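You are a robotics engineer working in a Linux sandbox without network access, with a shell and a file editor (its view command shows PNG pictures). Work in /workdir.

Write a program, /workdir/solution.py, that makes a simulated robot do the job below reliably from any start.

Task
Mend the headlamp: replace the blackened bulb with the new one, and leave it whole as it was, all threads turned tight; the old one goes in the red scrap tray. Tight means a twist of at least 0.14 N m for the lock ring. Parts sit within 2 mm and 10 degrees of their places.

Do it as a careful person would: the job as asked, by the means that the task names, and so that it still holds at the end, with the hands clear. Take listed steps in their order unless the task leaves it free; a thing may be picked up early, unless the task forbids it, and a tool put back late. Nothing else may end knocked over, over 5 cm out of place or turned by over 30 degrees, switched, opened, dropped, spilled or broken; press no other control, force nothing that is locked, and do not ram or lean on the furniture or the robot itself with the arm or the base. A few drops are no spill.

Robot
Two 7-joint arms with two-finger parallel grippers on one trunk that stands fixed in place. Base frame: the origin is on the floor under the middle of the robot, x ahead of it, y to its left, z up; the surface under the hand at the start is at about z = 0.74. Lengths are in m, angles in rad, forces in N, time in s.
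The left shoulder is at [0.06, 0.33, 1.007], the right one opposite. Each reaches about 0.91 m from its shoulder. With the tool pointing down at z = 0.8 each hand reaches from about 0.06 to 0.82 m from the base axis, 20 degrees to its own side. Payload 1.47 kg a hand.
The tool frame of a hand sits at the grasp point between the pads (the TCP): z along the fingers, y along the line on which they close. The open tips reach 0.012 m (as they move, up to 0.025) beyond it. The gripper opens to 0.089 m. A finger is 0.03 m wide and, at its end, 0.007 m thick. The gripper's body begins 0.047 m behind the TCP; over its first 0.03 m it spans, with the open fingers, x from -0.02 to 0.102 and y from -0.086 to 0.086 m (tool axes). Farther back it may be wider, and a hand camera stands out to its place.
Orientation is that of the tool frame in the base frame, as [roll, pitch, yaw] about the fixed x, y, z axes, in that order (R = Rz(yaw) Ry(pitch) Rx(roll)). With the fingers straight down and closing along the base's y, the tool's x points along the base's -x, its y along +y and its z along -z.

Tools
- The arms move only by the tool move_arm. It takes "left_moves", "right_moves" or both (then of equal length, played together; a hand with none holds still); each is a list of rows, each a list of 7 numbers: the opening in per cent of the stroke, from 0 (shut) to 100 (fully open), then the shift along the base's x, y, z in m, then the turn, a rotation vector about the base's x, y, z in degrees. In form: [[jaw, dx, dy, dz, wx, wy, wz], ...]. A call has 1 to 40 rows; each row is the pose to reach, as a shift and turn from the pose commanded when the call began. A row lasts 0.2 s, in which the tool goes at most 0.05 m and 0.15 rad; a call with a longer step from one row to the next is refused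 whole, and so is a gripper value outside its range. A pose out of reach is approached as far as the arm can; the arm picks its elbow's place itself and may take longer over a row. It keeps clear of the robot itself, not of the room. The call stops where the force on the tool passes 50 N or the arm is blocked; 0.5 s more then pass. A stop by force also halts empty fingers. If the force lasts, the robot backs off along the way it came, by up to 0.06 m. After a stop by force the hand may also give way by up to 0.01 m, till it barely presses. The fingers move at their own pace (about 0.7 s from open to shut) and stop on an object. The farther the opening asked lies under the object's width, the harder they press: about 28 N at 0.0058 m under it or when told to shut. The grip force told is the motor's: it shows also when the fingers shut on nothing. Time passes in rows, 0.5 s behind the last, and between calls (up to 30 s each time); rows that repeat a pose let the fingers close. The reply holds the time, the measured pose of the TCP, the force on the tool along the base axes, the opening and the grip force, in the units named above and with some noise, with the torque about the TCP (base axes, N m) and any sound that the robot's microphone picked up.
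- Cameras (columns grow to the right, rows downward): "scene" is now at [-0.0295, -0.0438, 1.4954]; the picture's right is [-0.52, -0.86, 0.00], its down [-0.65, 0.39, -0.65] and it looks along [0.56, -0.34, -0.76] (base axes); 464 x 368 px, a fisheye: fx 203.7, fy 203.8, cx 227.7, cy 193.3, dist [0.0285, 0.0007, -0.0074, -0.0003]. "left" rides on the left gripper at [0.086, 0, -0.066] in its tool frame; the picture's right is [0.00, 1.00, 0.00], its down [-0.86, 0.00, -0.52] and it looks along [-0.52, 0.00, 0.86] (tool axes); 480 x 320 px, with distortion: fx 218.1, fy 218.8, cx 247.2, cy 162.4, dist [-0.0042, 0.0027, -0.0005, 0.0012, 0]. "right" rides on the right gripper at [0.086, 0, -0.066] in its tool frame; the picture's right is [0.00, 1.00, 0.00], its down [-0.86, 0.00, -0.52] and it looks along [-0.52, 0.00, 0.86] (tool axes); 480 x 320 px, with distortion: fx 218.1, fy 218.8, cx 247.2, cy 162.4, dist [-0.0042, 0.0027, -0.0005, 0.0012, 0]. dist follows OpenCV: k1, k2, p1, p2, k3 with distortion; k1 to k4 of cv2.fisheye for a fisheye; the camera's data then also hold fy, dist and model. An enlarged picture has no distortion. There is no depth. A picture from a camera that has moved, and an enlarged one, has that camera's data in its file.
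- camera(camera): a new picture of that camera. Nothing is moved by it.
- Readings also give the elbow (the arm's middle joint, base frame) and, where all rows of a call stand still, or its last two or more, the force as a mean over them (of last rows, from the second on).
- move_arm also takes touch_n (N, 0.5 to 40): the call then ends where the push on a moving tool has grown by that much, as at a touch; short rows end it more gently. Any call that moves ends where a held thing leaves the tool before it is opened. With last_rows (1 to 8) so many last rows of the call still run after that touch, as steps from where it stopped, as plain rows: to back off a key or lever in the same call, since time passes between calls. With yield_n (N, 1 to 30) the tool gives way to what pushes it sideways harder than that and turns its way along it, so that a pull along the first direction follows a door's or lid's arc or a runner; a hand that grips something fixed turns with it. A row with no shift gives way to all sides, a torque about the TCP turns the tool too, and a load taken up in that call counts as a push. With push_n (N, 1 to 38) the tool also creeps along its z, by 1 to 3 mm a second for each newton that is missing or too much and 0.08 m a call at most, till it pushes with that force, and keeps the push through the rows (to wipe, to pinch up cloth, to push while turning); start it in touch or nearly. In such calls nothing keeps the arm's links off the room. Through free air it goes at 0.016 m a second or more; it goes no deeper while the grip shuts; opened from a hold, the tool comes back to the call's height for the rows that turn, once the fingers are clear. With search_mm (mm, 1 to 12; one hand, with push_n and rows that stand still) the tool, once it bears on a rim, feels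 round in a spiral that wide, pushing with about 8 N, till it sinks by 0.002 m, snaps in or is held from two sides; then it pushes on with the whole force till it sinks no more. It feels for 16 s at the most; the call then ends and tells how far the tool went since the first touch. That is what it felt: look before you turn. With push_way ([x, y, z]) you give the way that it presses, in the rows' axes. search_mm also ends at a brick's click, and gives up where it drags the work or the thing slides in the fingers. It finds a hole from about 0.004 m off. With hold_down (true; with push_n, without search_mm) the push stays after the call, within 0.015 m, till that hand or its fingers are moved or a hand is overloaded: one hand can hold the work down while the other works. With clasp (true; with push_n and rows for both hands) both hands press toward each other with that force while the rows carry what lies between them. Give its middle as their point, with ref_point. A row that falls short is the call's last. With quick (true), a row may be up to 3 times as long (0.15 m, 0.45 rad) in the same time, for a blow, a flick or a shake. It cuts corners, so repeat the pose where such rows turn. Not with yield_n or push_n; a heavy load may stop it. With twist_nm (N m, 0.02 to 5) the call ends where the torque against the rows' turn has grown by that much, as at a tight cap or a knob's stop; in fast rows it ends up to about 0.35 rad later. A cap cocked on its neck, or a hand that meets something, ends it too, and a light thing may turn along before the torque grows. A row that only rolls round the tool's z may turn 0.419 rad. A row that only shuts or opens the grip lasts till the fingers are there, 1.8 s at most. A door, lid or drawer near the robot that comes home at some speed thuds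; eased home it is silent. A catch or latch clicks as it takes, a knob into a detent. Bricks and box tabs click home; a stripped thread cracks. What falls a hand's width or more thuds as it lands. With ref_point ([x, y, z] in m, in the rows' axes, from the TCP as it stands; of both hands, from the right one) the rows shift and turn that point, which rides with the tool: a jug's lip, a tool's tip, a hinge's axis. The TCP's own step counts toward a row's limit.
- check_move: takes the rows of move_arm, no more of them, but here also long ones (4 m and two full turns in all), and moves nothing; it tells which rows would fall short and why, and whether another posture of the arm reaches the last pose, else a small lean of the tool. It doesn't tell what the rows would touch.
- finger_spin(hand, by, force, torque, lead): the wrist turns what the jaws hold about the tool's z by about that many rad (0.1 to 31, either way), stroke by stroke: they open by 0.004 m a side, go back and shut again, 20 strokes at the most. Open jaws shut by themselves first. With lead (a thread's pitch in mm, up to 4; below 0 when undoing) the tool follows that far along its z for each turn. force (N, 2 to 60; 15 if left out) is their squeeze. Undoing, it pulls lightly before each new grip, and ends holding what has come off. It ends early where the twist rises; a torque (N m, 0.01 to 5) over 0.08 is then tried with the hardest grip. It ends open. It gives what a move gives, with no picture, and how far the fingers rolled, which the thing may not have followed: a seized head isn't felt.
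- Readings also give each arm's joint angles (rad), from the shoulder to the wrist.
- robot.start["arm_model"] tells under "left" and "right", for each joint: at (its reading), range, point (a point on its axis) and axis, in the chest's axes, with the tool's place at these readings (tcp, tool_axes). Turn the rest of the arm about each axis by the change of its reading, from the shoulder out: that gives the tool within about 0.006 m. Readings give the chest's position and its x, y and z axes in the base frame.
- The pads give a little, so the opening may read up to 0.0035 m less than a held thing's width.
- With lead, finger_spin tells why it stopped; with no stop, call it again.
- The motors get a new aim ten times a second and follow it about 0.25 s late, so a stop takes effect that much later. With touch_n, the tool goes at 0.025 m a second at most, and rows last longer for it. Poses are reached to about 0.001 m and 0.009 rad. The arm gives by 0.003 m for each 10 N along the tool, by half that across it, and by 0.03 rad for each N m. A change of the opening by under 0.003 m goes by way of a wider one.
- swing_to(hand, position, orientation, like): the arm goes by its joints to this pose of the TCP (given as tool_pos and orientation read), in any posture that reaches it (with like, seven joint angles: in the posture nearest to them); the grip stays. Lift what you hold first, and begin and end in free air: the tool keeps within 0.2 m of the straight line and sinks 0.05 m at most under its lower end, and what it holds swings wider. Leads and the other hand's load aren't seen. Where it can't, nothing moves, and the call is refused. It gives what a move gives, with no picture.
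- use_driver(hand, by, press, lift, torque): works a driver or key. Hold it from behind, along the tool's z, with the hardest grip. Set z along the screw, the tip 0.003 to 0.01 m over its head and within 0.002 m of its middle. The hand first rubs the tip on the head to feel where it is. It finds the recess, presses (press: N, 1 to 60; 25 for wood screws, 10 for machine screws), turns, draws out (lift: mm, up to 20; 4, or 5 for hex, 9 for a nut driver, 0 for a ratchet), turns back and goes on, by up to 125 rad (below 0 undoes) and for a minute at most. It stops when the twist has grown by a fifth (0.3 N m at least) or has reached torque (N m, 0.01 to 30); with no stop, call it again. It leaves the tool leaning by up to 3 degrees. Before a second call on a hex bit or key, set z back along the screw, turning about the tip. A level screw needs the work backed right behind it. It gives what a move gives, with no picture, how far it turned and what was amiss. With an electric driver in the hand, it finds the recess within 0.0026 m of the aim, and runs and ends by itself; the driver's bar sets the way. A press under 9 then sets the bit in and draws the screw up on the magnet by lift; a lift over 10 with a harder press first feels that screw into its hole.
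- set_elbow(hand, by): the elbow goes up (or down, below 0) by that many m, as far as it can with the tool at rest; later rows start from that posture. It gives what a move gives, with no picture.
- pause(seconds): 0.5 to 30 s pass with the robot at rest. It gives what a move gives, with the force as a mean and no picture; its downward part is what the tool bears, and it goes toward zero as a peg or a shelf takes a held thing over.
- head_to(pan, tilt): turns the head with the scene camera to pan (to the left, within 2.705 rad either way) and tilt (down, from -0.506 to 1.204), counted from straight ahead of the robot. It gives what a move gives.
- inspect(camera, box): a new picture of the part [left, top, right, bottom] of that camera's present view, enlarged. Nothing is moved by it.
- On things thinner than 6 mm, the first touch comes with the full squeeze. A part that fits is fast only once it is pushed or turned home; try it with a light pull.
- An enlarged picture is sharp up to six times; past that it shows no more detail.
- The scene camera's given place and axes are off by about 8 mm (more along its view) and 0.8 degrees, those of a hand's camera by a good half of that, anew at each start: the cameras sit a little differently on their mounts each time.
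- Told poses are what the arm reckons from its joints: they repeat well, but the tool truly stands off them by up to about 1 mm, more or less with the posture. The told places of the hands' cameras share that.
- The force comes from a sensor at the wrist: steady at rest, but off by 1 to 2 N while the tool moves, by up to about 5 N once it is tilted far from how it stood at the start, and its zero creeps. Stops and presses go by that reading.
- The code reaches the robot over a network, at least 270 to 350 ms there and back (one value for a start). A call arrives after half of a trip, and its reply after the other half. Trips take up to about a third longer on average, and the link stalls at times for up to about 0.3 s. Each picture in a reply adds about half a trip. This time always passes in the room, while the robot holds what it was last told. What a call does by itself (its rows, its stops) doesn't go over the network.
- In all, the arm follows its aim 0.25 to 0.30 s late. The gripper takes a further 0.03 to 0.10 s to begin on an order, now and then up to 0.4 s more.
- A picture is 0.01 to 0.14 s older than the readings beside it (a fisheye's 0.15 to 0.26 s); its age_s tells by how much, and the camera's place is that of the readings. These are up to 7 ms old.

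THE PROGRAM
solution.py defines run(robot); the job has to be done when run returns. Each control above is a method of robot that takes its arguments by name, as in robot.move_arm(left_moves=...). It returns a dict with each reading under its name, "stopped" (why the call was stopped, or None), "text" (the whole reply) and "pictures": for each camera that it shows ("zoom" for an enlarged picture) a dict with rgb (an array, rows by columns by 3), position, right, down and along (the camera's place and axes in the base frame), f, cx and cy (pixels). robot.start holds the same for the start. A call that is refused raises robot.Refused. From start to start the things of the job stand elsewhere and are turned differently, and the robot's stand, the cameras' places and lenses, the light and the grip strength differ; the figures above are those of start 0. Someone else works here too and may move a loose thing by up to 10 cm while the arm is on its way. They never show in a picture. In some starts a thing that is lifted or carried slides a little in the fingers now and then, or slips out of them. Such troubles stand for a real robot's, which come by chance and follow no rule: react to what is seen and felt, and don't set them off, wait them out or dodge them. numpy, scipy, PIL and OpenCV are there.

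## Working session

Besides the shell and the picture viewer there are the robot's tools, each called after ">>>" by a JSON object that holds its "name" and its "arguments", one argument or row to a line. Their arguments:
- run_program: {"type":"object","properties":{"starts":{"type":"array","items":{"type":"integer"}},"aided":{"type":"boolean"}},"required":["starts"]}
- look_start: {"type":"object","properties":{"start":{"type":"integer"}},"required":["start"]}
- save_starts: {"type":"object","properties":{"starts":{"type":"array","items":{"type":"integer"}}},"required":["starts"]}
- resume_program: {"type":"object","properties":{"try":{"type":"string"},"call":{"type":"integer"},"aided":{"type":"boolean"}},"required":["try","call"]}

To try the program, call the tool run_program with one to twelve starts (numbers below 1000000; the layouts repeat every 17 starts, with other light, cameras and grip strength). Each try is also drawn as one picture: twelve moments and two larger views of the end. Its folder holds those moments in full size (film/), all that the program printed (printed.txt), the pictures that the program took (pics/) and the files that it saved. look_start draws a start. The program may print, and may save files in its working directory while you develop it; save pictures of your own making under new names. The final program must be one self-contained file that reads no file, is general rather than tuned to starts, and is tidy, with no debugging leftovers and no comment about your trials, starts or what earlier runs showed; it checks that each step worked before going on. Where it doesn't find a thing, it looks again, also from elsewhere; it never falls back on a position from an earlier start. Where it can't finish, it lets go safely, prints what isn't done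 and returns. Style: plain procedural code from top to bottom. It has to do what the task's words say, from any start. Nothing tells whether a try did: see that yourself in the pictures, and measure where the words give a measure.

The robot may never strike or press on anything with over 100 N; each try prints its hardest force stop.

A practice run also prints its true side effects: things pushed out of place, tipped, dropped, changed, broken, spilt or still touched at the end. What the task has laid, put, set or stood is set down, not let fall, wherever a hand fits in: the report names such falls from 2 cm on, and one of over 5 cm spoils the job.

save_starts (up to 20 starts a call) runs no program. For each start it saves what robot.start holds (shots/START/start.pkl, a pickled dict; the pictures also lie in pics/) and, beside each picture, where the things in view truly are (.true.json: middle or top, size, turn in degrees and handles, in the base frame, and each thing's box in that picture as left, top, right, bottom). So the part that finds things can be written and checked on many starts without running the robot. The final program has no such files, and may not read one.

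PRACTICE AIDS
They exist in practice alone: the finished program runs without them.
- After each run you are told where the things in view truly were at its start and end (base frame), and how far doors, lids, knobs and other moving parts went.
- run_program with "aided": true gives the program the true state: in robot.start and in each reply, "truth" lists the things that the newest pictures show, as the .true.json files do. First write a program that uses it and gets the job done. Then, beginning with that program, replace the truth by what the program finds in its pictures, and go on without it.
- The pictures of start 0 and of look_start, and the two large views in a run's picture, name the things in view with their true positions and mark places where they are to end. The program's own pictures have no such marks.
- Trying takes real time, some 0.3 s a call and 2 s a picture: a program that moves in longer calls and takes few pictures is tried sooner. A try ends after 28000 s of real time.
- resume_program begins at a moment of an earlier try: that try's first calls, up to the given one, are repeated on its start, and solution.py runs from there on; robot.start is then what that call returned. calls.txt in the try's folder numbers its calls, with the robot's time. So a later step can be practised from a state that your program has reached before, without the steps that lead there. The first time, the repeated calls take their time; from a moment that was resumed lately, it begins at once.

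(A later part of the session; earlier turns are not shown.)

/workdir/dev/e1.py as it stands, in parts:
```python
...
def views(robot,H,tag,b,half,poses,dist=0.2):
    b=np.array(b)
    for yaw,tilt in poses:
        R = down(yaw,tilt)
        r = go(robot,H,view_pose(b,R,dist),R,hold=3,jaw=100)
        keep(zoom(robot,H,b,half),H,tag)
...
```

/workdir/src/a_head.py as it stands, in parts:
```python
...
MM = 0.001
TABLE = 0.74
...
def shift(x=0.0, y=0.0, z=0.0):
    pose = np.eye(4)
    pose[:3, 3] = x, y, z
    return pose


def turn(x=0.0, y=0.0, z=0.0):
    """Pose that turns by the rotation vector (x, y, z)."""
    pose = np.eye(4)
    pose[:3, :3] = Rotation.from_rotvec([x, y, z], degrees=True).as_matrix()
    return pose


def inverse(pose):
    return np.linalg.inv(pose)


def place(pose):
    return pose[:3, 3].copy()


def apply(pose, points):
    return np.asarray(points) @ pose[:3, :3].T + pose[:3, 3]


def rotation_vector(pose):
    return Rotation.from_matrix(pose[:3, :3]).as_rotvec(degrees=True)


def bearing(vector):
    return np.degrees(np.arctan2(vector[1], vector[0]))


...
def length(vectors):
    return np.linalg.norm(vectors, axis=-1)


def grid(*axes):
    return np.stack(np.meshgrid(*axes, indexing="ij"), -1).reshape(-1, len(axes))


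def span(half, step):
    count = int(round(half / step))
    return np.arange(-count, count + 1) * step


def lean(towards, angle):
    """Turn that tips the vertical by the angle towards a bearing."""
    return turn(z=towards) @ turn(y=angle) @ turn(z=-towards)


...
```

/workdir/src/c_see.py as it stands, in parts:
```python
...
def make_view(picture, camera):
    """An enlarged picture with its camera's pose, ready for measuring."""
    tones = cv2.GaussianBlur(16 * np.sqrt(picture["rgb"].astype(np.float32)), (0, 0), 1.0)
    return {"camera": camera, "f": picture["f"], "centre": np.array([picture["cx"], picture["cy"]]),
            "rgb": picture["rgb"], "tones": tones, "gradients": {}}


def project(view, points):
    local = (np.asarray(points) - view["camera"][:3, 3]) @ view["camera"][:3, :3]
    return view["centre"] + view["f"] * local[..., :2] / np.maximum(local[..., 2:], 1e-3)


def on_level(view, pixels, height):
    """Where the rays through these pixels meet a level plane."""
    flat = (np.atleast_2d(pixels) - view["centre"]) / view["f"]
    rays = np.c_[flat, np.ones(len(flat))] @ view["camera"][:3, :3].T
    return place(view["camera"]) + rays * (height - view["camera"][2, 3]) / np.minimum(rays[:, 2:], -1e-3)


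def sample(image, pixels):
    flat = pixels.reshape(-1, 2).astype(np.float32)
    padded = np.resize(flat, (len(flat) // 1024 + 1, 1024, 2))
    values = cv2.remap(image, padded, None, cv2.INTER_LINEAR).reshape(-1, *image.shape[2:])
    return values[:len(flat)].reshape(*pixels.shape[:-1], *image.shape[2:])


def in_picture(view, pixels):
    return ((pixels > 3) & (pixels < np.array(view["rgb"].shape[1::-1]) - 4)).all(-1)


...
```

View /tmp/m.png

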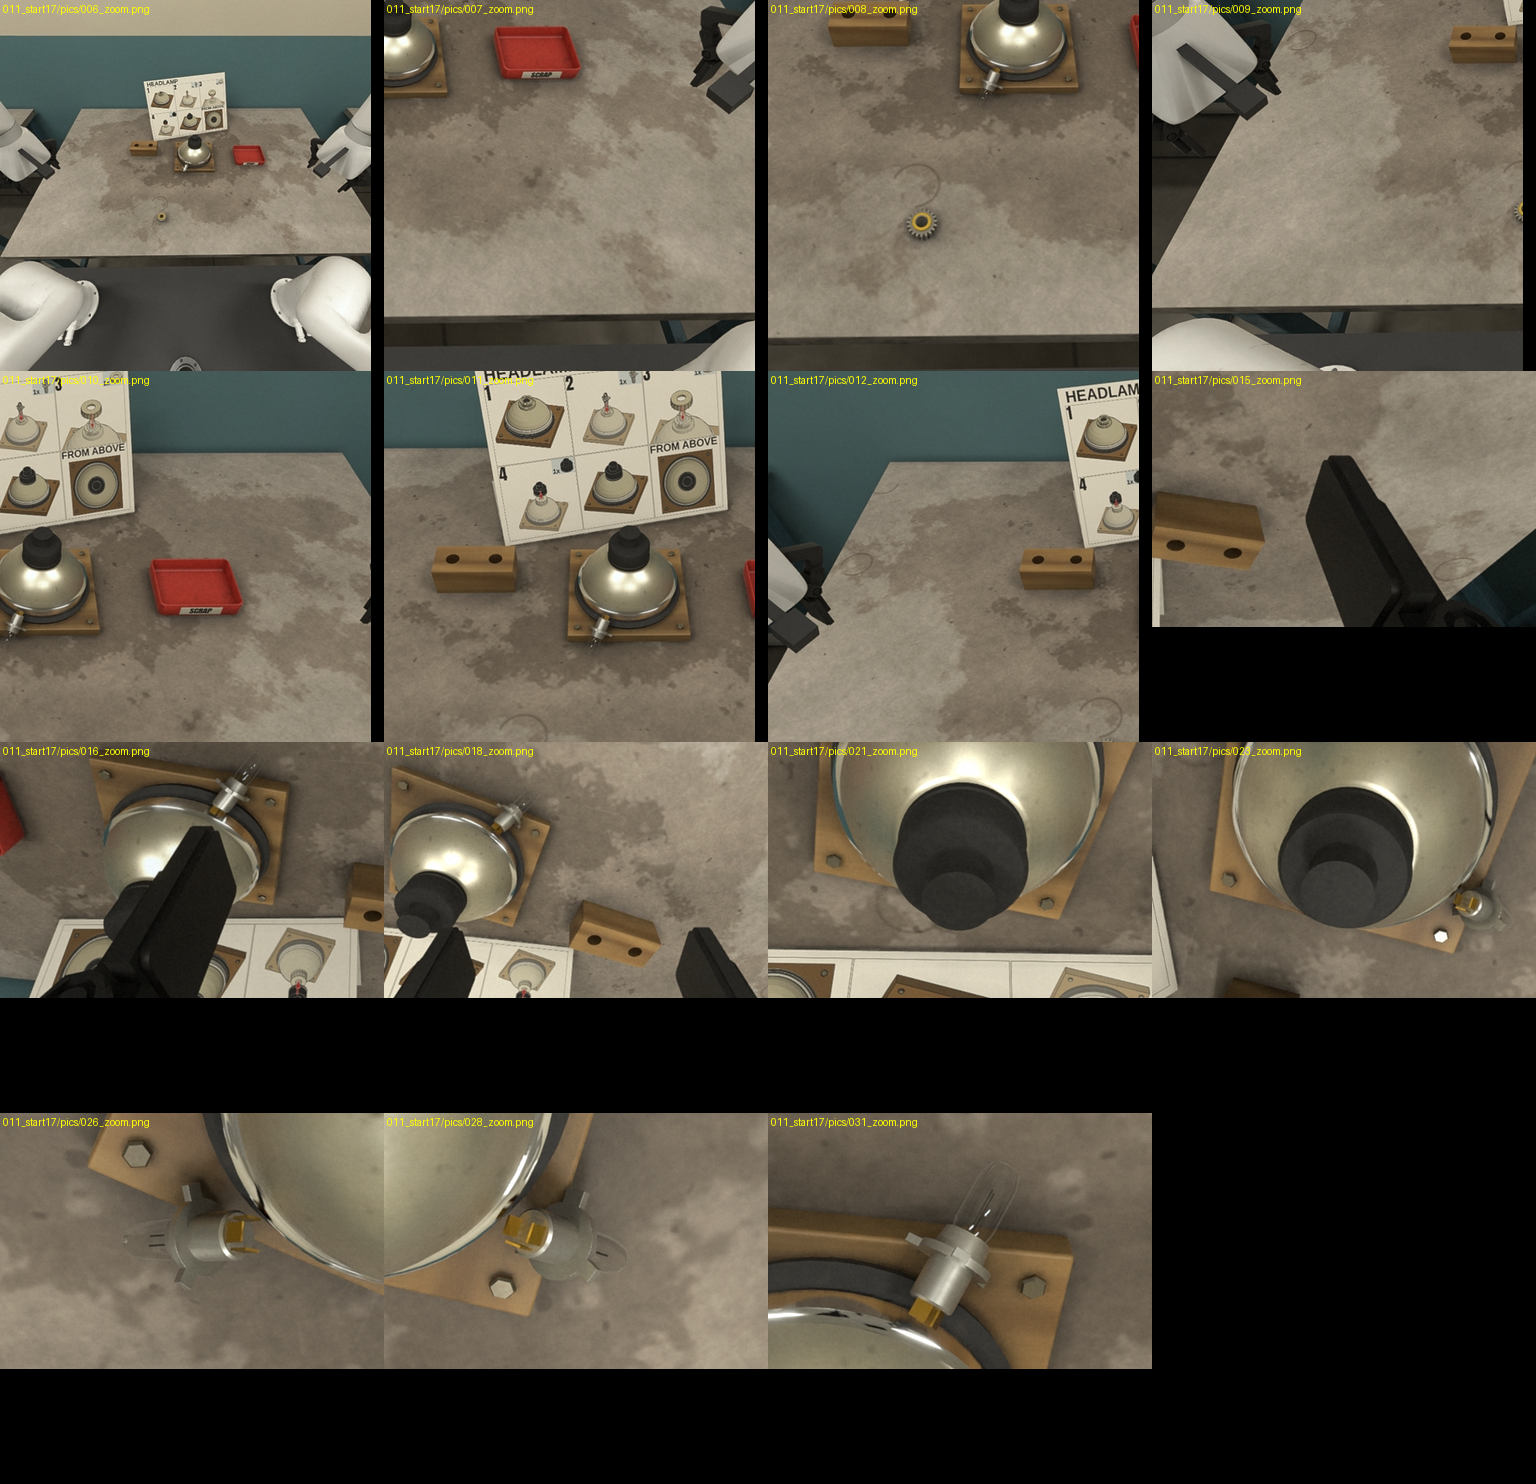

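>>> {"name": "run_program", "arguments": {
  "starts": [27,28,29,30,31,32,33],
  "aided": true
}}

```text
start 27: the program ran to its end; ended at 39 s after 26 calls; force stops 0; side effects: none; picture: runs/013_start27/film.png
truly, at the start (base frame, m): new bulb middle [0.724, 0.256, 0.775], turned -124.0 degrees; rubber boot middle [0.66, 0.15, 0.859], turned -90.0 degrees; scrap top [0.66, -0.12, 0.744], turned -90.0 degrees; yellow marked input gear middle [0.34, 0.29, 0.748], turned -102.0 degrees; red scrap tray middle [0.66, -0.12, 0.755], turned -90.0 degrees
truly, at the end (base frame, m): new bulb middle [0.724, 0.256, 0.775], turned -124.0 degrees; rubber boot middle [0.66, 0.15, 0.859], turned -90.0 degrees; scrap top [0.66, -0.12, 0.744], turned -90.0 degrees; bulb block middle [0.7, 0.4, 0.765], turned -90.0 degrees; leaflet middle [0.962, 0.083, 0.873], turned -90.0 degrees; yellow marked input gear middle [0.34, 0.29, 0.748], turned -102.0 degrees; red scrap tray middle [0.66, -0.12, 0.755], turned -90.0 degrees

start 28: the program ran to its end; ended at 38 s after 26 calls; force stops 0; side effects: none; picture: runs/013_start28/film.png
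truly, at the start (base frame, m): new bulb middle [0.548, 0.168, 0.775], turned -153.0 degrees; rubber boot middle [0.66, 0.15, 0.859], turned -90.0 degrees; scrap top [0.66, -0.12, 0.744], turned -90.0 degrees; yellow marked input gear middle [0.34, 0.29, 0.748], turned -102.0 degrees; red scrap tray middle [0.66, -0.12, 0.755], turned -90.0 degrees
truly, at the end (base frame, m): new bulb middle [0.548, 0.168, 0.775], turned -153.0 degrees; rubber boot middle [0.66, 0.15, 0.859], turned -90.0 degrees; scrap top [0.66, -0.12, 0.744], turned -90.0 degrees; yellow marked input gear middle [0.34, 0.29, 0.748], turned -102.0 degrees; bulb block middle [0.7, 0.4, 0.765], turned -90.0 degrees; red scrap tray middle [0.66, -0.12, 0.755], turned -90.0 degrees; leaflet middle [0.854, 0.04, 0.873], turned -92.0 degrees

start 29: the program ran to its end; ended at 38 s after 26 calls; force stops 0; side effects: none; picture: runs/013_start29/film.png
truly, at the start (base frame, m): new bulb middle [0.695, 0.17, 0.775], turned 13.0 degrees; rubber boot middle [0.66, 0.05, 0.859], turned -90.0 degrees; scrap top [0.66, -0.22, 0.744], turned -90.0 degrees; yellow marked input gear middle [0.34, 0.19, 0.748], turned -102.0 degrees; bulb block middle [0.7, 0.3, 0.765], turned -90.0 degrees
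truly, at the end (base frame, m): new bulb middle [0.695, 0.17, 0.775], turned 13.0 degrees; rubber boot middle [0.66, 0.05, 0.859], turned -90.0 degrees; scrap top [0.66, -0.22, 0.744], turned -90.0 degrees; bulb block middle [0.7, 0.3, 0.765], turned -90.0 degrees; leaflet middle [0.905, 0.164, 0.873], turned -95.0 degrees; yellow marked input gear middle [0.34, 0.19, 0.748], turned -102.0 degrees; red scrap tray middle [0.66, -0.22, 0.755], turned -90.0 degrees

start 30: the program ran to its end; ended at 38 s after 26 calls; force stops 0; side effects: none; picture: runs/013_start30/film.png
truly, at the start (base frame, m): new bulb middle [0.633, 0.107, 0.775], turned 171.0 degrees; rubber boot middle [0.66, 0.0, 0.859], turned -90.0 degrees; scrap top [0.66, -0.27, 0.744], turned -90.0 degrees; yellow marked input gear middle [0.34, 0.14, 0.748], turned -102.0 degrees; red scrap tray middle [0.66, -0.27, 0.755], turned -90.0 degrees
truly, at the end (base frame, m): new bulb middle [0.633, 0.107, 0.775], turned 171.0 degrees; rubber boot middle [0.66, 0.0, 0.859], turned -90.0 degrees; scrap top [0.66, -0.27, 0.744], turned -90.0 degrees; bulb block middle [0.7, 0.25, 0.765], turned -90.0 degrees; yellow marked input gear middle [0.34, 0.14, 0.748], turned -102.0 degrees; leaflet middle [0.905, 0.077, 0.873], turned -93.0 degrees; red scrap tray middle [0.66, -0.27, 0.755], turned -90.0 degrees

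start 31: the program ran to its end; ended at 40 s after 26 calls; force stops 0; side effects: none; picture: runs/013_start31/film.png
truly, at the start (base frame, m): new bulb middle [0.509, 0.168, 0.775], turned 125.0 degrees; rubber boot middle [0.66, -0.05, 0.859], turned -90.0 degrees; scrap top [0.66, -0.32, 0.744], turned -90.0 degrees; yellow marked input gear middle [0.34, 0.09, 0.748], turned -102.0 degrees; red scrap tray middle [0.66, -0.32, 0.755], turned -90.0 degrees
truly, at the end (base frame, m): new bulb middle [0.509, 0.168, 0.775], turned 125.0 degrees; rubber boot middle [0.66, -0.05, 0.859], turned -90.0 degrees; scrap top [0.66, -0.32, 0.744], turned -90.0 degrees; yellow marked input gear middle [0.34, 0.09, 0.748], turned -102.0 degrees; bulb block middle [0.7, 0.2, 0.765], turned -90.0 degrees

start 32: the program ran to its end; ended at 38 s after 26 calls; force stops 0; side effects: none; picture: runs/013_start32/film.png
truly, at the start (base frame, m): new bulb middle [0.619, 0.209, 0.775], turned -39.0 degrees; rubber boot middle [0.66, 0.05, 0.859], turned -90.0 degrees; scrap top [0.66, -0.22, 0.744], turned -90.0 degrees; yellow marked input gear middle [0.34, 0.19, 0.748], turned -102.0 degrees; bulb block middle [0.7, 0.3, 0.765], turned -90.0 degrees
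truly, at the end (base frame, m): new bulb middle [0.619, 0.209, 0.775], turned -39.0 degrees; rubber boot middle [0.66, 0.05, 0.859], turned -90.0 degrees; scrap top [0.66, -0.22, 0.744], turned -90.0 degrees; bulb block middle [0.7, 0.3, 0.765], turned -90.0 degrees; yellow marked input gear middle [0.34, 0.19, 0.748], turned -102.0 degrees; leaflet middle [0.901, -0.036, 0.873], turned -95.0 degrees

start 33: the program ran to its end; ended at 39 s after 26 calls; force stops 0; side effects: none; picture: runs/013_start33/film.png
truly, at the start (base frame, m): new bulb middle [0.649, 0.245, 0.775], turned 14.0 degrees; rubber boot middle [0.66, 0.1, 0.859], turned -90.0 degrees; scrap top [0.66, -0.17, 0.744], turned -90.0 degrees; yellow marked input gear middle [0.34, 0.24, 0.748], turned -102.0 degrees; bulb block middle [0.7, 0.35, 0.765], turned -90.0 degrees
truly, at the end (base frame, m): new bulb middle [0.649, 0.245, 0.775], turned 14.0 degrees; rubber boot middle [0.66, 0.1, 0.859], turned -90.0 degrees; scrap top [0.66, -0.17, 0.744], turned -90.0 degrees; bulb block middle [0.7, 0.35, 0.765], turned -90.0 degrees; leaflet middle [0.887, 0.084, 0.873], turned -87.0 degrees; yellow marked input gear middle [0.34, 0.24, 0.748], turned -102.0 degrees; red scrap tray middle [0.66, -0.17, 0.755], turned -90.0 degrees
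```

```bash
cd /workdir && ls -d runs/01[123]_* | sed 's/.*start//' | tr '\n' ' '; cat > dev/base.py <<'EOF'
import glob,pickle,sys,time,os
PARTS=[p for p in sorted(glob.glob('/workdir/src/*.py'))]
exec(compile(''.join(open(p).read() for p in PARTS),'all','exec'))
np.set_printoptions(precision=3,suppress=True,linewidth=200)
def load(s):
    return pickle.load(open(sorted(glob.glob(f'/workdir/runs/01[123]_start{s}/data.pkl'))[-1],'rb'))
def V(d,fix=np.eye(4)):
    return make_view({'rgb':d['rgb'],'f':d['f'],'cx':d['centre'][0],'cy':d['centre'][1]},d['camera']@fix)
def montage(ims,cols,scale=1,out='/tmp/m.png'):
    ims=[cv2.resize(i,None,fx=scale,fy=scale,interpolation=cv2.INTER_AREA if scale<1 else cv2.INTER_CUBIC) for i in ims]
    H=max(i.shape[0] for i in ims);W=max(i.shape[1] for i in ims);R=(len(ims)+cols-1)//cols
    M=np.zeros((R*H,cols*W,3),np.uint8)
    for k,i in enumerate(ims):
        if i.ndim==2: i=np.dstack([i]*3)
        M[k//cols*H:k//cols*H+i.shape[0],k%cols*W:k%cols*W+i.shape[1]]=i
    cv2.imwrite(out,M[...,::-1])
def dots(v,P,im=None,scale=1,col=(0,255,0)):
    im=cv2.resize(v['rgb'],None,fx=scale,fy=scale,interpolation=cv2.INTER_CUBIC) if im is None else im
    for u in project(v,P): cv2.circle(im,tuple(np.round(((u+0.5)*scale-0.5)*16).astype(int).tolist()),12,col,-1,cv2.LINE_AA,4)
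    return im
EOF
cat > /tmp/a.py <<'EOF'
exec(open('/workdir/dev/base.py').read())
ims=[]
for s in range(17,34):
    D=load(s); ims.append(D['wide']['rgb'][70:330,60:410])
print(D['wide']['f'],D['tiles'][0]['f'],D['tiles'][0]['rgb'].shape)
montage(ims,5,0.95)
EOF
python3 /tmp/a.py
```

```text
17 26 18 19 20 21 22 23 24 25 27 28 29 30 31 32 33 254.4 674.8 (464, 464, 3)
```

View /tmp/m.png

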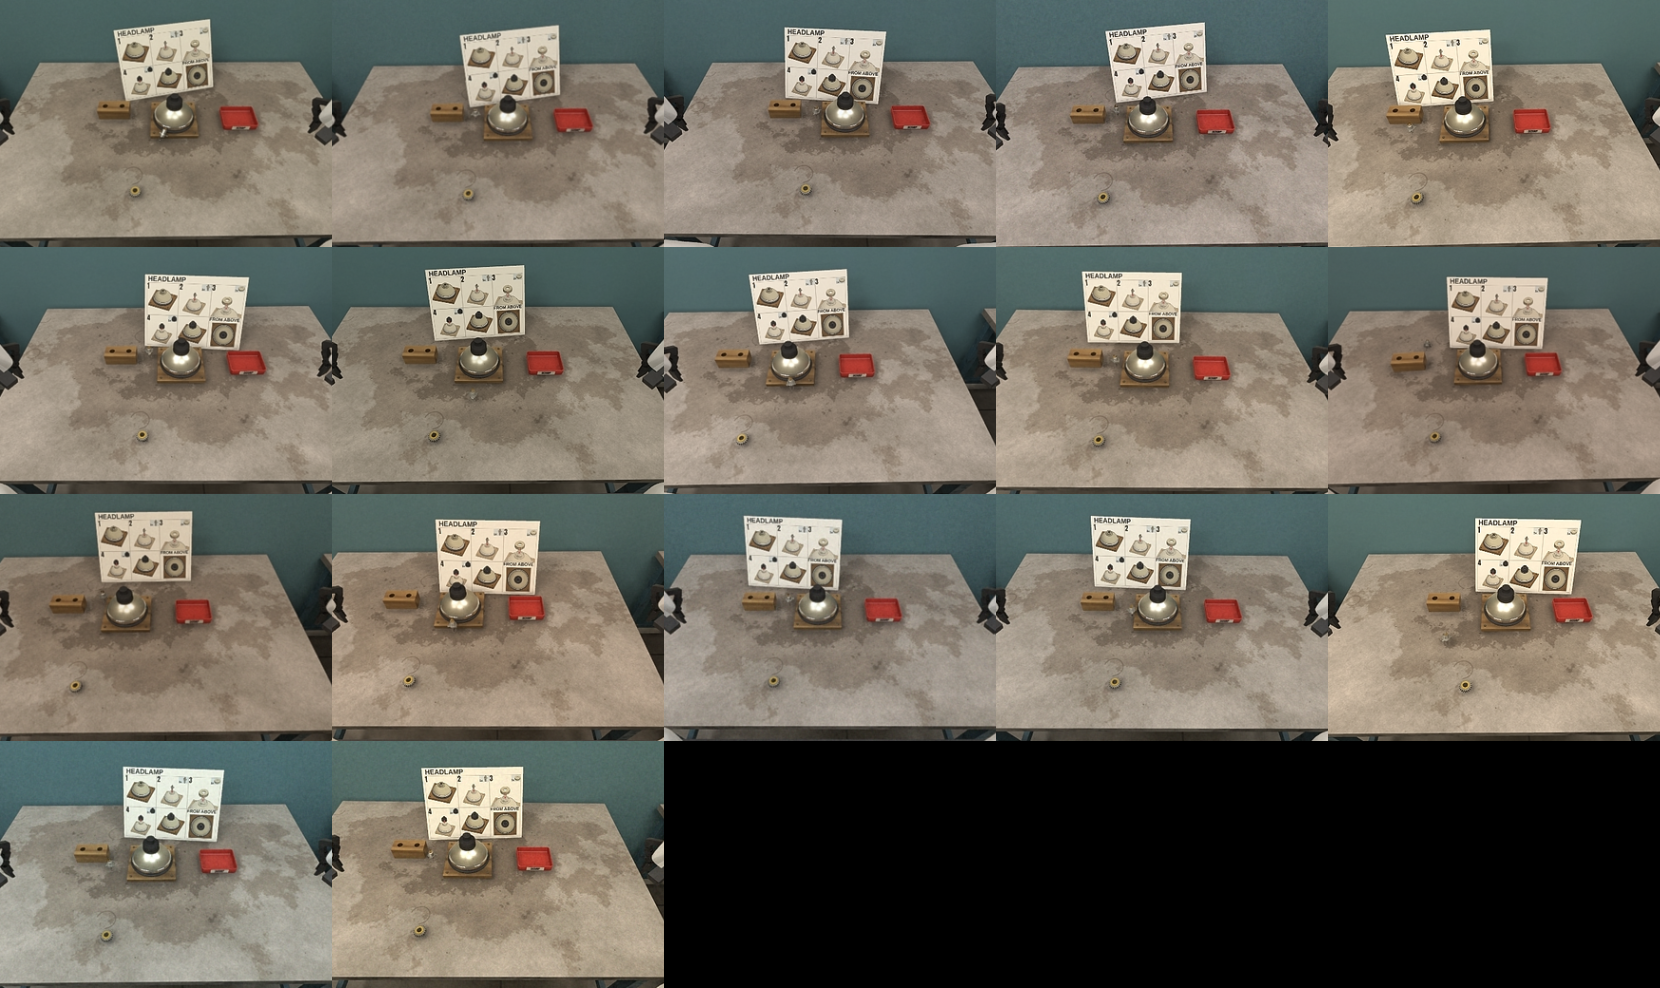

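```bash
cd /workdir && cat dev/dims1.py | head -60; ls dev; python3 - <<'EOF'
import pickle
D=pickle.load(open('runs/010_start14/data.pkl','rb'))
print({k:(type(v).__name__,len(v)) for k,v in D.items()})
EOF
```

```text
import pickle,sys,json,glob; sys.path.insert(0,'dev')
from eng import *
from PIL import Image
D=pickle.load(open('runs/010_start14/data.pkl','rb'))
CAL={h:fingercal([d['pic'] for d in D if d['hand']==h and d['tag']=='f']) for h in ('left','right')}
def vs(tag): return [view(d['pic'],CAL[d['hand']]) for d in D if d['tag']==tag]
def load(f,h='right'):
    p=json.load(open(f[:-4]+'.json')); p={k:np.array(v) if isinstance(v,list) else v for k,v in p.items()}; p['rgb']=np.array(Image.open(f).convert('RGB')); return view(p,CAL[h])
base.py
cal009.pkl
cal009all.pkl
calib_fing.py
calib_fing2.py
calib_fing3.py
calib_tex.py
dims1.py
e1.py
eng.py
fing.pkl
lib.py
mont.py
survey.pyTraceback (most recent call last):
  File "<stdin>", line 3, in <module>
AttributeError: 'list' object has no attribute 'items'
```

```bash
cd /workdir && cat > src/d_fit.py <<'EOF'


# ---------------------------------------------------------------- shapes

def line(start, end, count):
    """Points along a straight edge, each with the edge's direction."""
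    start, end = np.array(start, float), np.array(end, float)
    points = start + (np.arange(count)[:, None] + 0.5) / count * (end - start)
    return np.c_[points, np.tile((end - start) / length(end - start), (count, 1))]


def circle(radius, height, count=48):
    angle = (np.arange(count) + 0.5) * 2 * np.pi / count
    x, y, zero = np.cos(angle), np.sin(angle), np.zeros(count)
    return np.c_[radius * x, radius * y, zero + height, -y, x, zero]


def carry(pose, edges):
    return np.c_[apply(pose, edges[:, :3]), edges[:, 3:] @ pose[:3, :3].T]


def box_edges(low, high, count):
    corners = grid(*zip(low, high))
    return np.vstack([line(a, b, count) for a in corners for b in corners
                      if (a != b).sum() == 1 and (b - a).sum() > 1.0])


def box_distance(points, low, high):
    beyond = np.maximum(np.array(low) - points, points - np.array(high))
    return length(np.maximum(beyond, 0)) + np.minimum(beyond.max(-1), 0)


def solid(profile=(), rings=(), sides=(), boxes=(), slots=(), count=4):
    """A shape, given in mm: a turned profile of (radius, height), with boxes added and slots cut.

    Rings and sides number the profile's corners and stretches that show as edges. A box is
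    (bearing, low corner, high corner), a slot (bearing, half width, depth).
    """
    shape = {"boxes": boxes, "slots": slots, "sides": [profile[k] + profile[k + 1] for k in sides], "field": None}
    if profile:
        corners = np.array(profile, float)
        shape["bottom"] = corners[:, 1].min() - 40
        cells = ((np.vstack([corners, corners[::-1] * [-1, 1]]) - [0, shape["bottom"]]) * 10).round().astype(np.int32)
        filled = cv2.fillPoly(np.zeros(cells.max(0)[::-1] + 400, np.uint8), [cells], 1)
        outer, inner = (cv2.distanceTransform(mask, cv2.DIST_L2, 5) for mask in (1 - filled, filled))
        shape["field"] = (outer - inner + filled) / 10
    edges = [np.zeros((0, 6))] + [circle(*profile[k]) for k in rings]
    edges += [carry(turn(z=angle), box_edges(low, high, count)) for angle, low, high in boxes]
    edges += [carry(turn(z=angle), line([16, y, z], [21.5, y, z], 6))
              for angle, half, depth in slots for y in (-half, half) for z in (0, -depth)]
    edges = np.vstack(edges)
    shape["edges"] = edges[abs(distance(shape, edges[:, :3] * MM)) < 0.2 * MM] * [MM, MM, MM, 1, 1, 1]
    return shape


def distance(shape, points):
    """Signed distance of points, given in the shape's frame, from its surface."""
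    points = points / MM
    result = np.full(points.shape[:-1], 1000.0)
    if shape["field"] is not None:
        rows, columns = shape["field"].shape
        row = np.clip((points[..., 2] - shape["bottom"]) * 10 + 0.5, 0, rows - 1).astype(int)
        column = np.minimum(length(points[..., :2]) * 10 + 0.5, columns - 1).astype(int)
        result = shape["field"][row, column]
    for angle, low, high in shape["boxes"]:
        result = np.minimum(result, box_distance(points @ turn(z=angle)[:3, :3], low, high))
    for angle, half, depth in shape["slots"]:
        result = np.maximum(result, -box_distance(points @ turn(z=angle)[:3, :3], (0, -half, -depth), (99, half, 99)))
    return result * MM


def outline(shape, pose, view, others=()):
    """The edges of a shape, in its own frame, that a camera sees past it and past other shapes."""
    eye = apply(inverse(pose), place(view["camera"]))
    edges = [shape["edges"]]
    for r0, z0, r1, z1 in np.array(shape["sides"]).reshape(-1, 4) * MM:
        grazing = np.degrees(np.arccos(np.clip((r0 + (r1 - r0) * (eye[2] - z0) / (z1 - z0)) / length(eye[:2]), -1, 1)))
        edges += [carry(turn(z=bearing(eye) + way * grazing), line([r0, 0, z0], [r1, 0, z1], 10)) for way in (1, -1)]
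    edges = np.vstack(edges)
    rays = eye - edges[:, :3]
    steps = 0.5 * MM * 1.22 ** np.arange(26)
    passed = edges[:, None, :3] + steps[:, None] * (rays / length(rays)[:, None])[:, None]
    seen = distance(shape, passed).min(1) > -0.2 * MM
    for other, other_pose in others:
        seen &= distance(other, apply(inverse(other_pose) @ pose, passed)).min(1) > -0.2 * MM
    return edges[seen]


BULB_PROFILE = [(0, 17.75), (7.95, 17.75), (8.95, 16.75), (8.95, 0), (14.8, 0), (14.8, -3.25), (10.9, -3.25),
                (9.45, -12.3), (8, -12.3), (8, -38), (5.5, -44), (0, -46)]
TABS = [(0, 4.0), (112, 3.0), (-112, 3.0)]
BULB_BODY = solid(BULB_PROFILE, rings=(2, 3, 4, 5, 7), sides=(2, 6, 8))
BULB = solid(BULB_PROFILE, rings=(2, 3, 4, 5, 7), sides=(2, 6, 8),
             boxes=[(angle, (14.3, -half, -3.25), (20.5, half, 0)) for angle, half in TABS]
             + [(angle, (5.2, -3.5, 17.75), (6.0, 3.5, 24.75)) for angle in (180, 90, -90)])
SOCKET = solid([(11.4, -30), (11.4, -3.78), (15.4, -3.78), (15.4, 0), (22, 0), (22, -14.3), (27.5, -14.3),
                (27.5, -21.5), (27.5, -30)], rings=(1, 3, 4, 6), sides=(4,),
               slots=[(angle, half + 0.5, 3.78) for angle, half in TABS])
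RING = solid([(11.1, -3), (11.1, 0), (26.4, 0), (27, -1), (27, -15.2), (22.5, -15.2), (22.5, -3)],
             rings=(1, 2, 4), sides=(3,))
BOOT = solid([(0, 51.5), (15.5, 51.5), (15, 49), (15, 34), (31.5, 27), (31.5, 4), (32.4, 4), (32.4, 0), (0, 0)],
             rings=(1, 4, 7), sides=(2, 4))
LAMP = solid([(0, -20.7), (28, -20.7), (48.6, -30.7), (61, -41.7), (79, -69.7), (79, -86.7), (84.5, -86.7),
              (84.5, -96.7), (0, -96.7)], rings=(6,), boxes=[(0, (-95, -95, -113.7), (95, 95, -96.7))], count=16)
FINGER_EDGES = np.vstack([line(np.multiply(a, [1, way, 1]) * MM, np.multiply(b, [1, way, 1]) * MM, 12)
                          for way in (1, -1) for a, b in [
                              ((-8.97, 43.85, 9.83), (9.02, 44.11, 10.34)),
                              ((-13.61, 44.1, 3.47), (-14.68, 44.54, -21.49)),
                              ((16.21, 51.23, 7.48), (15.92, 51.45, -1.52)),
                              ((15.58, 47.4, 10.29), (15.56, 49.9, 10.31)),
                              ((8.02, 58.28, -4.51), (8.05, 58.37, -21.5))]])


# ---------------------------------------------------------------- fitting shapes to pictures

def project_edges(view, points, directions):
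    """Pixels of edge points, and the unit normals of the edges in the picture."""
    pixels = project(view, points)
    along = project(view, points + 0.1 * MM * directions) - pixels
    return pixels, along[..., ::-1] * [1, -1] / (length(along)[..., None] + 1e-9)


def edge_support(view, points, directions, blur, contrast=12):
    """For each edge point, -1 to 1: how well the picture has an edge of that direction there."""
    if blur not in view["gradients"]:
        tones = cv2.GaussianBlur(view["tones"], (0, 0), blur)
        gx, gy = cv2.Sobel(tones, -1, 1, 0) / 8, cv2.Sobel(tones, -1, 0, 1) / 8
        tensor = np.dstack([(gx * gx).mean(2), (gx * gy).mean(2), (gy * gy).mean(2)])
        view["gradients"][blur] = tensor * np.float32(2 * np.pi * (1 + blur ** 2))
    pixels, normals = project_edges(view, points, directions)
    xx, xy, yy = np.moveaxis(sample(view["gradients"][blur], pixels), -1, 0)
    across = xx * normals[..., 0] ** 2 + 2 * xy * normals[..., 0] * normals[..., 1] + yy * normals[..., 1] ** 2
    return np.tanh((np.sqrt(np.maximum(across, 0)) - np.sqrt(np.maximum(xx + yy - across, 0))) / contrast)


def best_shift(shape, pose, views, shifts, blur, others=()):
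    """The shifted pose whose outline the pictures support best, with its mean support."""
    support = []
    for view in views:
        edges = carry(pose, outline(shape, pose, view, others))
        support.append(edge_support(view, edges[:, :3] + shifts[:, None], edges[:, 3:], blur))
    support = np.hstack(support)
    scores = support.sum(1) / (support.shape[1] + 1)
    return shift(*shifts[scores.argmax()]) @ pose, scores.max()


def support(shape, pose, views, others=()):
    return best_shift(shape, pose, views, np.zeros((1, 3)), 0.5, others)[1]


def nearest_edges(view, edges, reach):
    """For each edge point, the picture's likeliest edge within `reach` pixels across it."""
    pixels, normals = project_edges(view, edges[:, :3], edges[:, 3:])
    offsets = span(reach + 1, 0.5)
    across = pixels[:, None] + offsets[:, None] * normals[:, None]
    tones = sum(sample(view["tones"], across + way * normals[:, None, ::-1] * [1, -1]) for way in (-1.5, 0, 1.5)) / 3
    slope = length(tones[:, 2:] - tones[:, :-2])
    before, at, after = slope[:, :-2], slope[:, 1:-1], slope[:, 2:]
    merit = np.sqrt(at) * np.exp(-0.5 * (offsets[2:-2] / reach) ** 2) * (at >= before) * (at >= after)
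    best = np.arange(len(edges)), merit.argmax(1)
    offset = offsets[2:-2][best[1]] + 0.25 * (before - after)[best] / np.minimum((before - 2 * at + after)[best], -1e-6)
    found = (merit[best] > 0) & (at[best] > 2) & in_picture(view, pixels)
    return (pixels + offset[:, None] * normals)[found], normals[found], found


def fit(edges_of, pose, views, slack, reaches):
    """Refine a pose so that the edges (a function of pose and view) fall on those in the pictures.

    The slack is how far the pose may well be off: along its three axes in mm, then about them.
    """
    def varied(change):
        return pose @ shift(*change[:3] * MM) @ turn(*change[3:])

    change = np.zeros(6)
    for reach in reaches:
        matches = []
        for view in views:
            edges = edges_of(varied(change), view)
            pixels, normals, found = nearest_edges(view, carry(varied(change), edges), reach)
            matches.append((view, edges[found, :3], pixels, normals))
        for _ in range(4):
            misses = np.array([np.concatenate([((project(view, apply(trial, points)) - pixels) * normals).sum(1)
                                               for view, points, pixels, normals in matches])
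                               for trial in map(varied, change + np.vstack([np.zeros(6), 0.01 * np.eye(6)]))])
            slopes = (misses[1:] - misses[0]) / 0.01
            weighted = slopes * 0.1 / (1 + (misses[0] / max(0.7, reach / 5)) ** 2)
            stiffness = 1 / np.square(slack)
            change -= np.linalg.solve(weighted @ slopes.T + np.diag(stiffness), weighted @ misses[0] + stiffness * change)
    return varied(change)


def fit_shape(shape, pose, views, slack, others=(), reaches=(8, 5, 3, 2)):
    return fit(lambda trial, view: outline(shape, trial, view, others), pose, views, slack, reaches)


def finger_offset(views):
    """Where the open fingers seem to be, in the tool frame, for cameras at their told places."""
    shifts = grid(*[span(14 * MM, 1.4 * MM)] * 3)
    scores = sum(edge_support(view, FINGER_EDGES[:, :3] + shifts[:, None], FINGER_EDGES[:, 3:], 3, 60).sum(1)
                 for view in views)
    camera = views[0]["camera"]
    edges = carry(inverse(camera), FINGER_EDGES)
    pose = shift(*shifts[scores.argmax()]) @ camera
    return fit(lambda trial, view: edges, pose, views, [5, 5, 5, 0.6, 0.6, 0.6], (8, 5, 3, 3)) @ inverse(camera)
EOF
cat >> dev/base.py <<'EOF'
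def calib(D):
    M=D['mount']['left']
    vs=[V(dict(d,camera=M)) for d in D['fingers']]
    off=finger_offset(vs)
    return inverse(M)@inverse(off)@M, vs, off
EOF
cat > /tmp/a.py <<'EOF'
exec(open('/workdir/dev/base.py').read())
ims=[]
for s in range(17,34):
    D=load(s); t=time.time(); fix,vs,off=calib(D)
    E=carry(off,FINGER_EDGES)
    sup=[edge_support(v,E[:,:3],E[:,3:],0.5).reshape(2,-1).mean(1) for v in vs]
    print(s,place(fix)*1000,rotation_vector(fix),np.array(sup).ravel(),round(time.time()-t,2))
    if s<21: ims+=[dots(v,E[:,:3]) for v in vs]
montage(ims,4,0.8)
EOF
python3 /tmp/a.py
```

```text
17 [ 0.208 -0.599  2.375] [-0.088  0.015 -0.019] [1.    0.    0.    0.946] 0.41
18 [1.045 2.146 0.845] [ 0.059 -0.234 -0.358] [1.    0.    0.    0.946] 0.33
19 [ 3.848 -5.608  3.954] [-0.03   0.036 -0.12 ] [0.95  0.    0.    0.936] 0.31
20 [-2.895  2.004 -5.128] [-0.061  0.064  0.156] [1.    0.    0.    0.948] 0.32
21 [ -4.681   1.882 -10.768] [-0.068  0.206  0.776] [1.    0.    0.    0.986] 0.31
22 [ 3.327  4.117 -3.141] [-0.047  0.138  0.384] [1.    0.    0.    0.951] 0.31
23 [-1.051  2.333 12.794] [ 0.028  0.025 -0.098] [0.922 0.    0.    0.948] 0.34
24 [-2.673  3.416  3.204] [-0.074  0.183  0.127] [0.958 0.    0.    0.99 ] 0.3
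25 [ 1.651 -6.176 -5.017] [ 0.008 -0.037  0.003] [0.983 0.    0.    0.976] 0.32
26 [-0.171  0.488 -6.424] [-0.105  0.195  0.291] [1.    0.    0.    0.948] 0.3
27 [-2.133  1.047  0.135] [ 0.005 -0.144 -0.556] [0.957 0.    0.    0.996] 0.3
28 [1.09  0.313 8.914] [ 0.082  0.07  -0.024] [0.87  0.    0.    0.965] 0.29
29 [-1.588 -2.198 -3.908] [0.004 0.142 0.234] [1.    0.    0.    0.948] 0.29
30 [ 1.31  -1.251 -5.657] [0.067 0.041 0.243] [1.    0.    0.    0.907] 0.32
31 [-2.15  -2.221 -2.079] [ 0.102  0.053 -0.009] [1.    0.    0.    0.952] 0.3
32 [2.13  0.061 2.757] [-0.003 -0.104 -0.452] [0.974 0.    0.    0.999] 0.3
33 [ 0.548 -0.452  2.837] [-0.004 -0.032 -0.024] [0.923 0.    0.    0.963] 0.28
```

```bash
cd /workdir && cat > /tmp/a.py <<'EOF'
exec(open('/workdir/dev/base.py').read())
ims=[]
def brass(v):
    t=cv2.GaussianBlur(v['rgb'].astype(np.float32),(0,0),1.0)+6
    return np.log(np.minimum(t[...,0],t[...,1])/t[...,2])
for s in range(17,34):
    D=load(s); fix,_,_=calib(D); b=np.array(D['truth']['new bulb']['centre'])
    row=[]
    T=[V(d) for d in D['tiles']]
    tv=min(T,key=lambda v:abs(project(v,b)-232).max())
    for v,h in ((tv,32),(V(D['over'][0],fix),32),(V(D['bulb'][0],fix),150)):
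        u=project(v,b+[0,0,0.01]).round().astype(int)
        y=np.clip(brass(v)*160,0,255).astype(np.uint8)
        for im in (v['rgb'],np.dstack([y]*3)):
            c=cv2.getRectSubPix(im,(2*h,2*h),tuple(map(float,u))); row.append(cv2.resize(c,(128,128),interpolation=cv2.INTER_AREA if h>64 else cv2.INTER_CUBIC))
    ims.append(np.hstack(row))
montage(ims,2,1)
EOF
python3 /tmp/a.py
```

```text
(no output)
```

View /tmp/m.png

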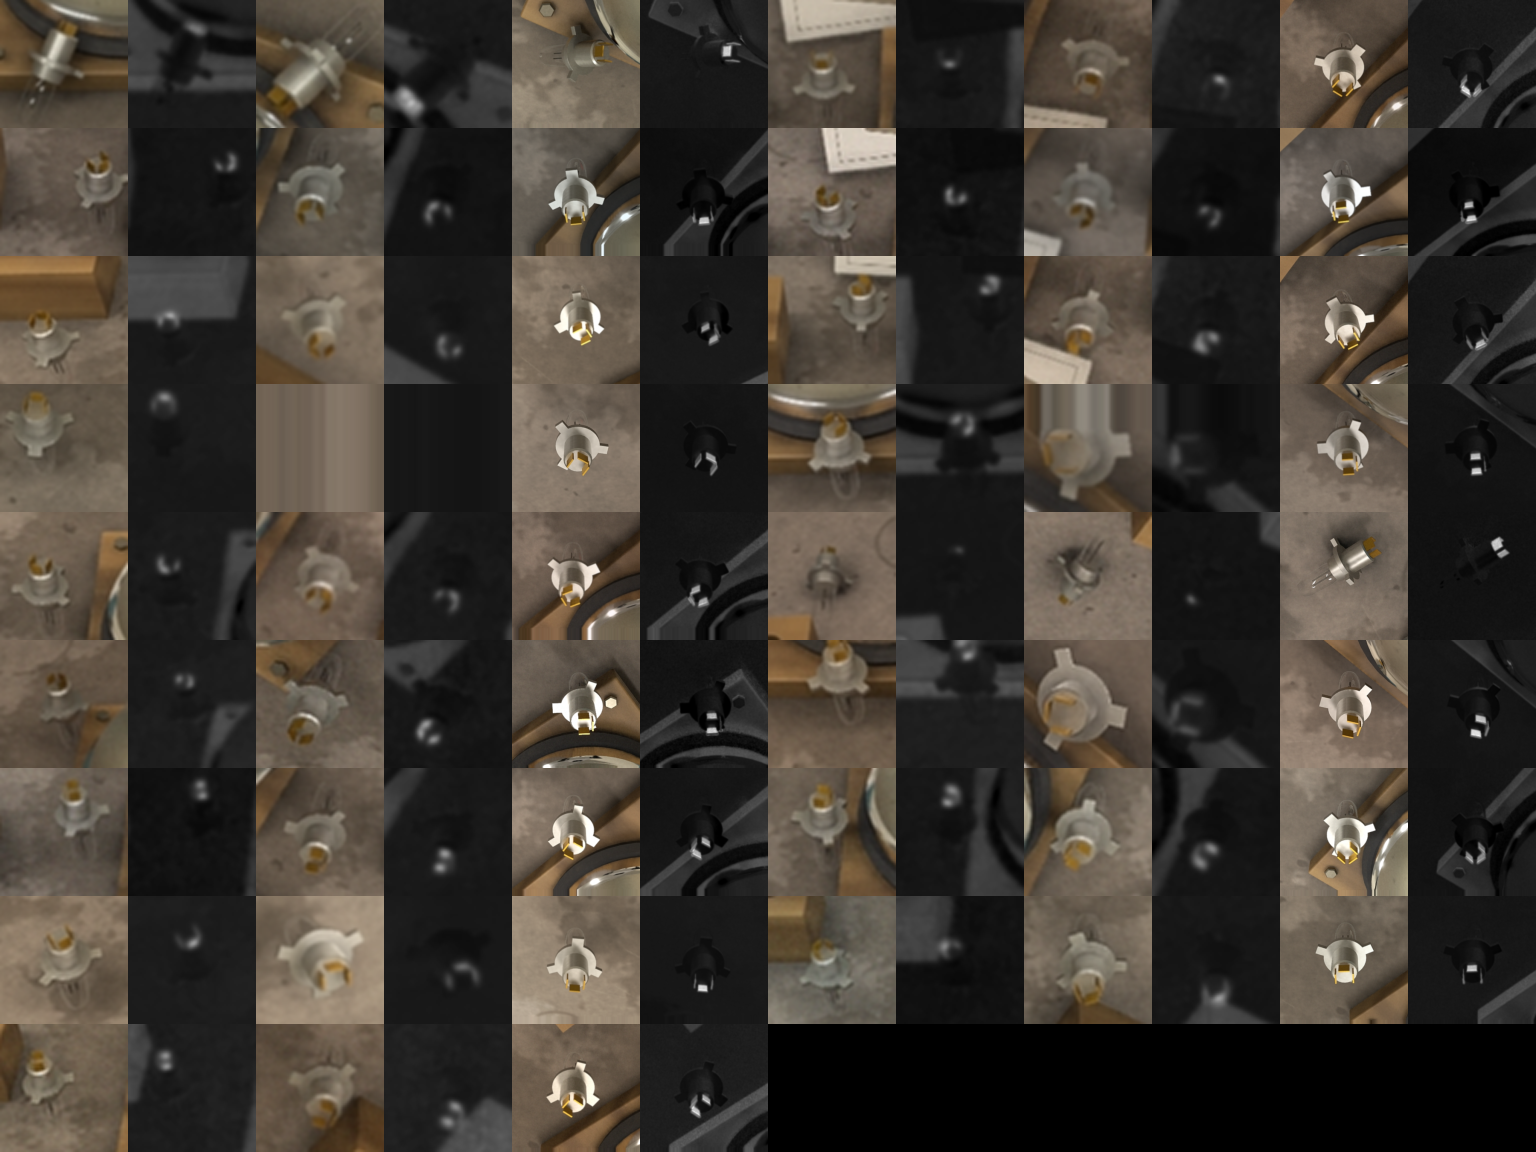

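```bash
cd /workdir && cat > src/e_find.py <<'EOF'


# ---------------------------------------------------------------- finding things

def disc(radius):
    return cv2.getStructuringElement(cv2.MORPH_ELLIPSE, (2 * int(radius) + 1,) * 2)


def pixels_per_mm(view):
    """Scale of the picture where its middle meets the table."""
    middle = on_level(view, np.array(view["rgb"].shape[1::-1]) / 2, TABLE + 0.04)[0]
    return view["f"] * MM / length(middle - place(view["camera"]))


def brass(view):
    """Map of small patches that are yellower than their surroundings, as the bulb's blades are."""
    scale = pixels_per_mm(view)
    colour = cv2.GaussianBlur(view["rgb"].astype(np.float32), (0, 0), 1.0) + 6
    yellow = np.log(colour[..., :2].min(2) / colour[..., 2])
    small = cv2.morphologyEx(yellow, cv2.MORPH_TOPHAT, disc(7 * scale))
    return cv2.GaussianBlur(small ** 2, (0, 0), 3.5 * scale) - 3 * cv2.GaussianBlur(small ** 2, (0, 0), 12 * scale)


def seen_in(views, measure, points):
    """Each view's measure at the points; not a number where a view does not show them."""
    pixels = [project(view, points) for view in views]
    return np.array([np.where(in_picture(view, where), sample(measure(view), where), np.nan)
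                     for view, where in zip(views, pixels)])


def peaks(points, scores, count, apart):
    """The best points, each well away from all better ones."""
    scores, found = np.nan_to_num(scores, nan=-np.inf), []
    for _ in range(count):
        found.append(points[scores.argmax()])
        scores = np.where(length(points - found[-1]) < apart, -np.inf, scores)
    return found


def bulb_from_blades(views, blades):
    """The bulb's pose and its support, given close pictures and the middle of its blades."""
    shifts = grid(*[span(4 * MM, 2 * MM)] * 3)
    trials = []
    for leaning in range(0, 109, 12):
        for towards in np.linspace(0, 360, 1 + int(30 * np.sin(np.radians(leaning))), endpoint=False):
            pose = shift(*blades) @ lean(towards, leaning) @ shift(z=-21 * MM)
            if apply(pose, [0, 0, -0.044])[2] > TABLE - 0.008:
                trials.append(best_shift(BULB_BODY, pose, views, shifts, 2.5))
    results = []
    for pose, _ in sorted(trials, key=lambda trial: -trial[1])[:4]:
        pose = fit_shape(BULB_BODY, pose, views, [3, 3, 3, 8, 8, 1], reaches=(8, 5))
        rolled = [best_shift(BULB, pose @ turn(z=angle), views, shifts[len(shifts) // 2][None], 1.5)
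                  for angle in range(0, 360, 6)]
        for pose in peaks(np.arange(60)[:, None], np.array([score for _, score in rolled]), 2, 6):
            pose = fit_shape(BULB, rolled[pose[0]][0], views, [2, 2, 2, 5, 5, 5])
            results.append((pose, support(BULB, pose, views)))
    return max(results, key=lambda result: result[1])
EOF
cat > /tmp/a.py <<'EOF'
exec(open('/workdir/dev/base.py').read())
for s in range(17,34):
    D=load(s); b=np.array(D['truth']['new bulb']['centre'])
    T=[V(d) for d in D['tiles']]
    P=grid(np.arange(0.28,0.86,0.003),np.arange(-0.45,0.6,0.003),[TABLE+0.05])
    S=seen_in(T,brass,P); S=np.fmax.reduce(S)
    pk=peaks(P,S,5,0.04)
    print(s,' | '.join('%.3f d%.0f'%(S[length(P-p).argmin()],length((p-b)[:2])*1000) for p in pk))
EOF
python3 /tmp/a.py
```

```text
17 0.076 d16 | 0.025 d262 | 0.014 d27 | 0.011 d302 | 0.009 d317
18 0.040 d9 | 0.013 d373 | 0.011 d181 | 0.009 d152 | 0.008 d209
19 0.048 d32 | 0.016 d344 | 0.011 d168 | 0.011 d187 | 0.010 d320
20 0.068 d10 | 0.027 d412 | 0.010 d197 | 0.009 d270 | 0.009 d193
21 0.049 d13 | 0.015 d318 | 0.013 d201 | 0.011 d293 | 0.010 d189
22 0.060 d35 | 0.018 d379 | 0.011 d170 | 0.010 d202 | 0.010 d271
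23 0.058 d36 | 0.020 d202 | 0.009 d109 | 0.008 d114 | 0.007 d369
24 0.028 d13 | 0.014 d251 | 0.009 d106 | 0.008 d311 | 0.007 d278
25 0.058 d19 | 0.011 d366 | 0.011 d141 | 0.009 d184 | 0.009 d190
26 0.027 d469 | 0.016 d5 | 0.012 d261 | 0.009 d287 | 0.009 d397
27 0.048 d22 | 0.022 d405 | 0.010 d177 | 0.009 d121 | 0.009 d114
28 0.037 d35 | 0.017 d230 | 0.012 d303 | 0.011 d312 | 0.011 d270
29 0.056 d35 | 0.022 d364 | 0.009 d232 | 0.009 d72 | 0.008 d151
30 0.061 d29 | 0.023 d313 | 0.010 d89 | 0.009 d222 | 0.008 d222
31 0.088 d8 | 0.018 d212 | 0.012 d431 | 0.010 d209 | 0.009 d475
32 0.037 d13 | 0.021 d316 | 0.013 d154 | 0.012 d295 | 0.010 d195
33 0.086 d30 | 0.015 d330 | 0.011 d221 | 0.010 d137 | 0.010 d292
```

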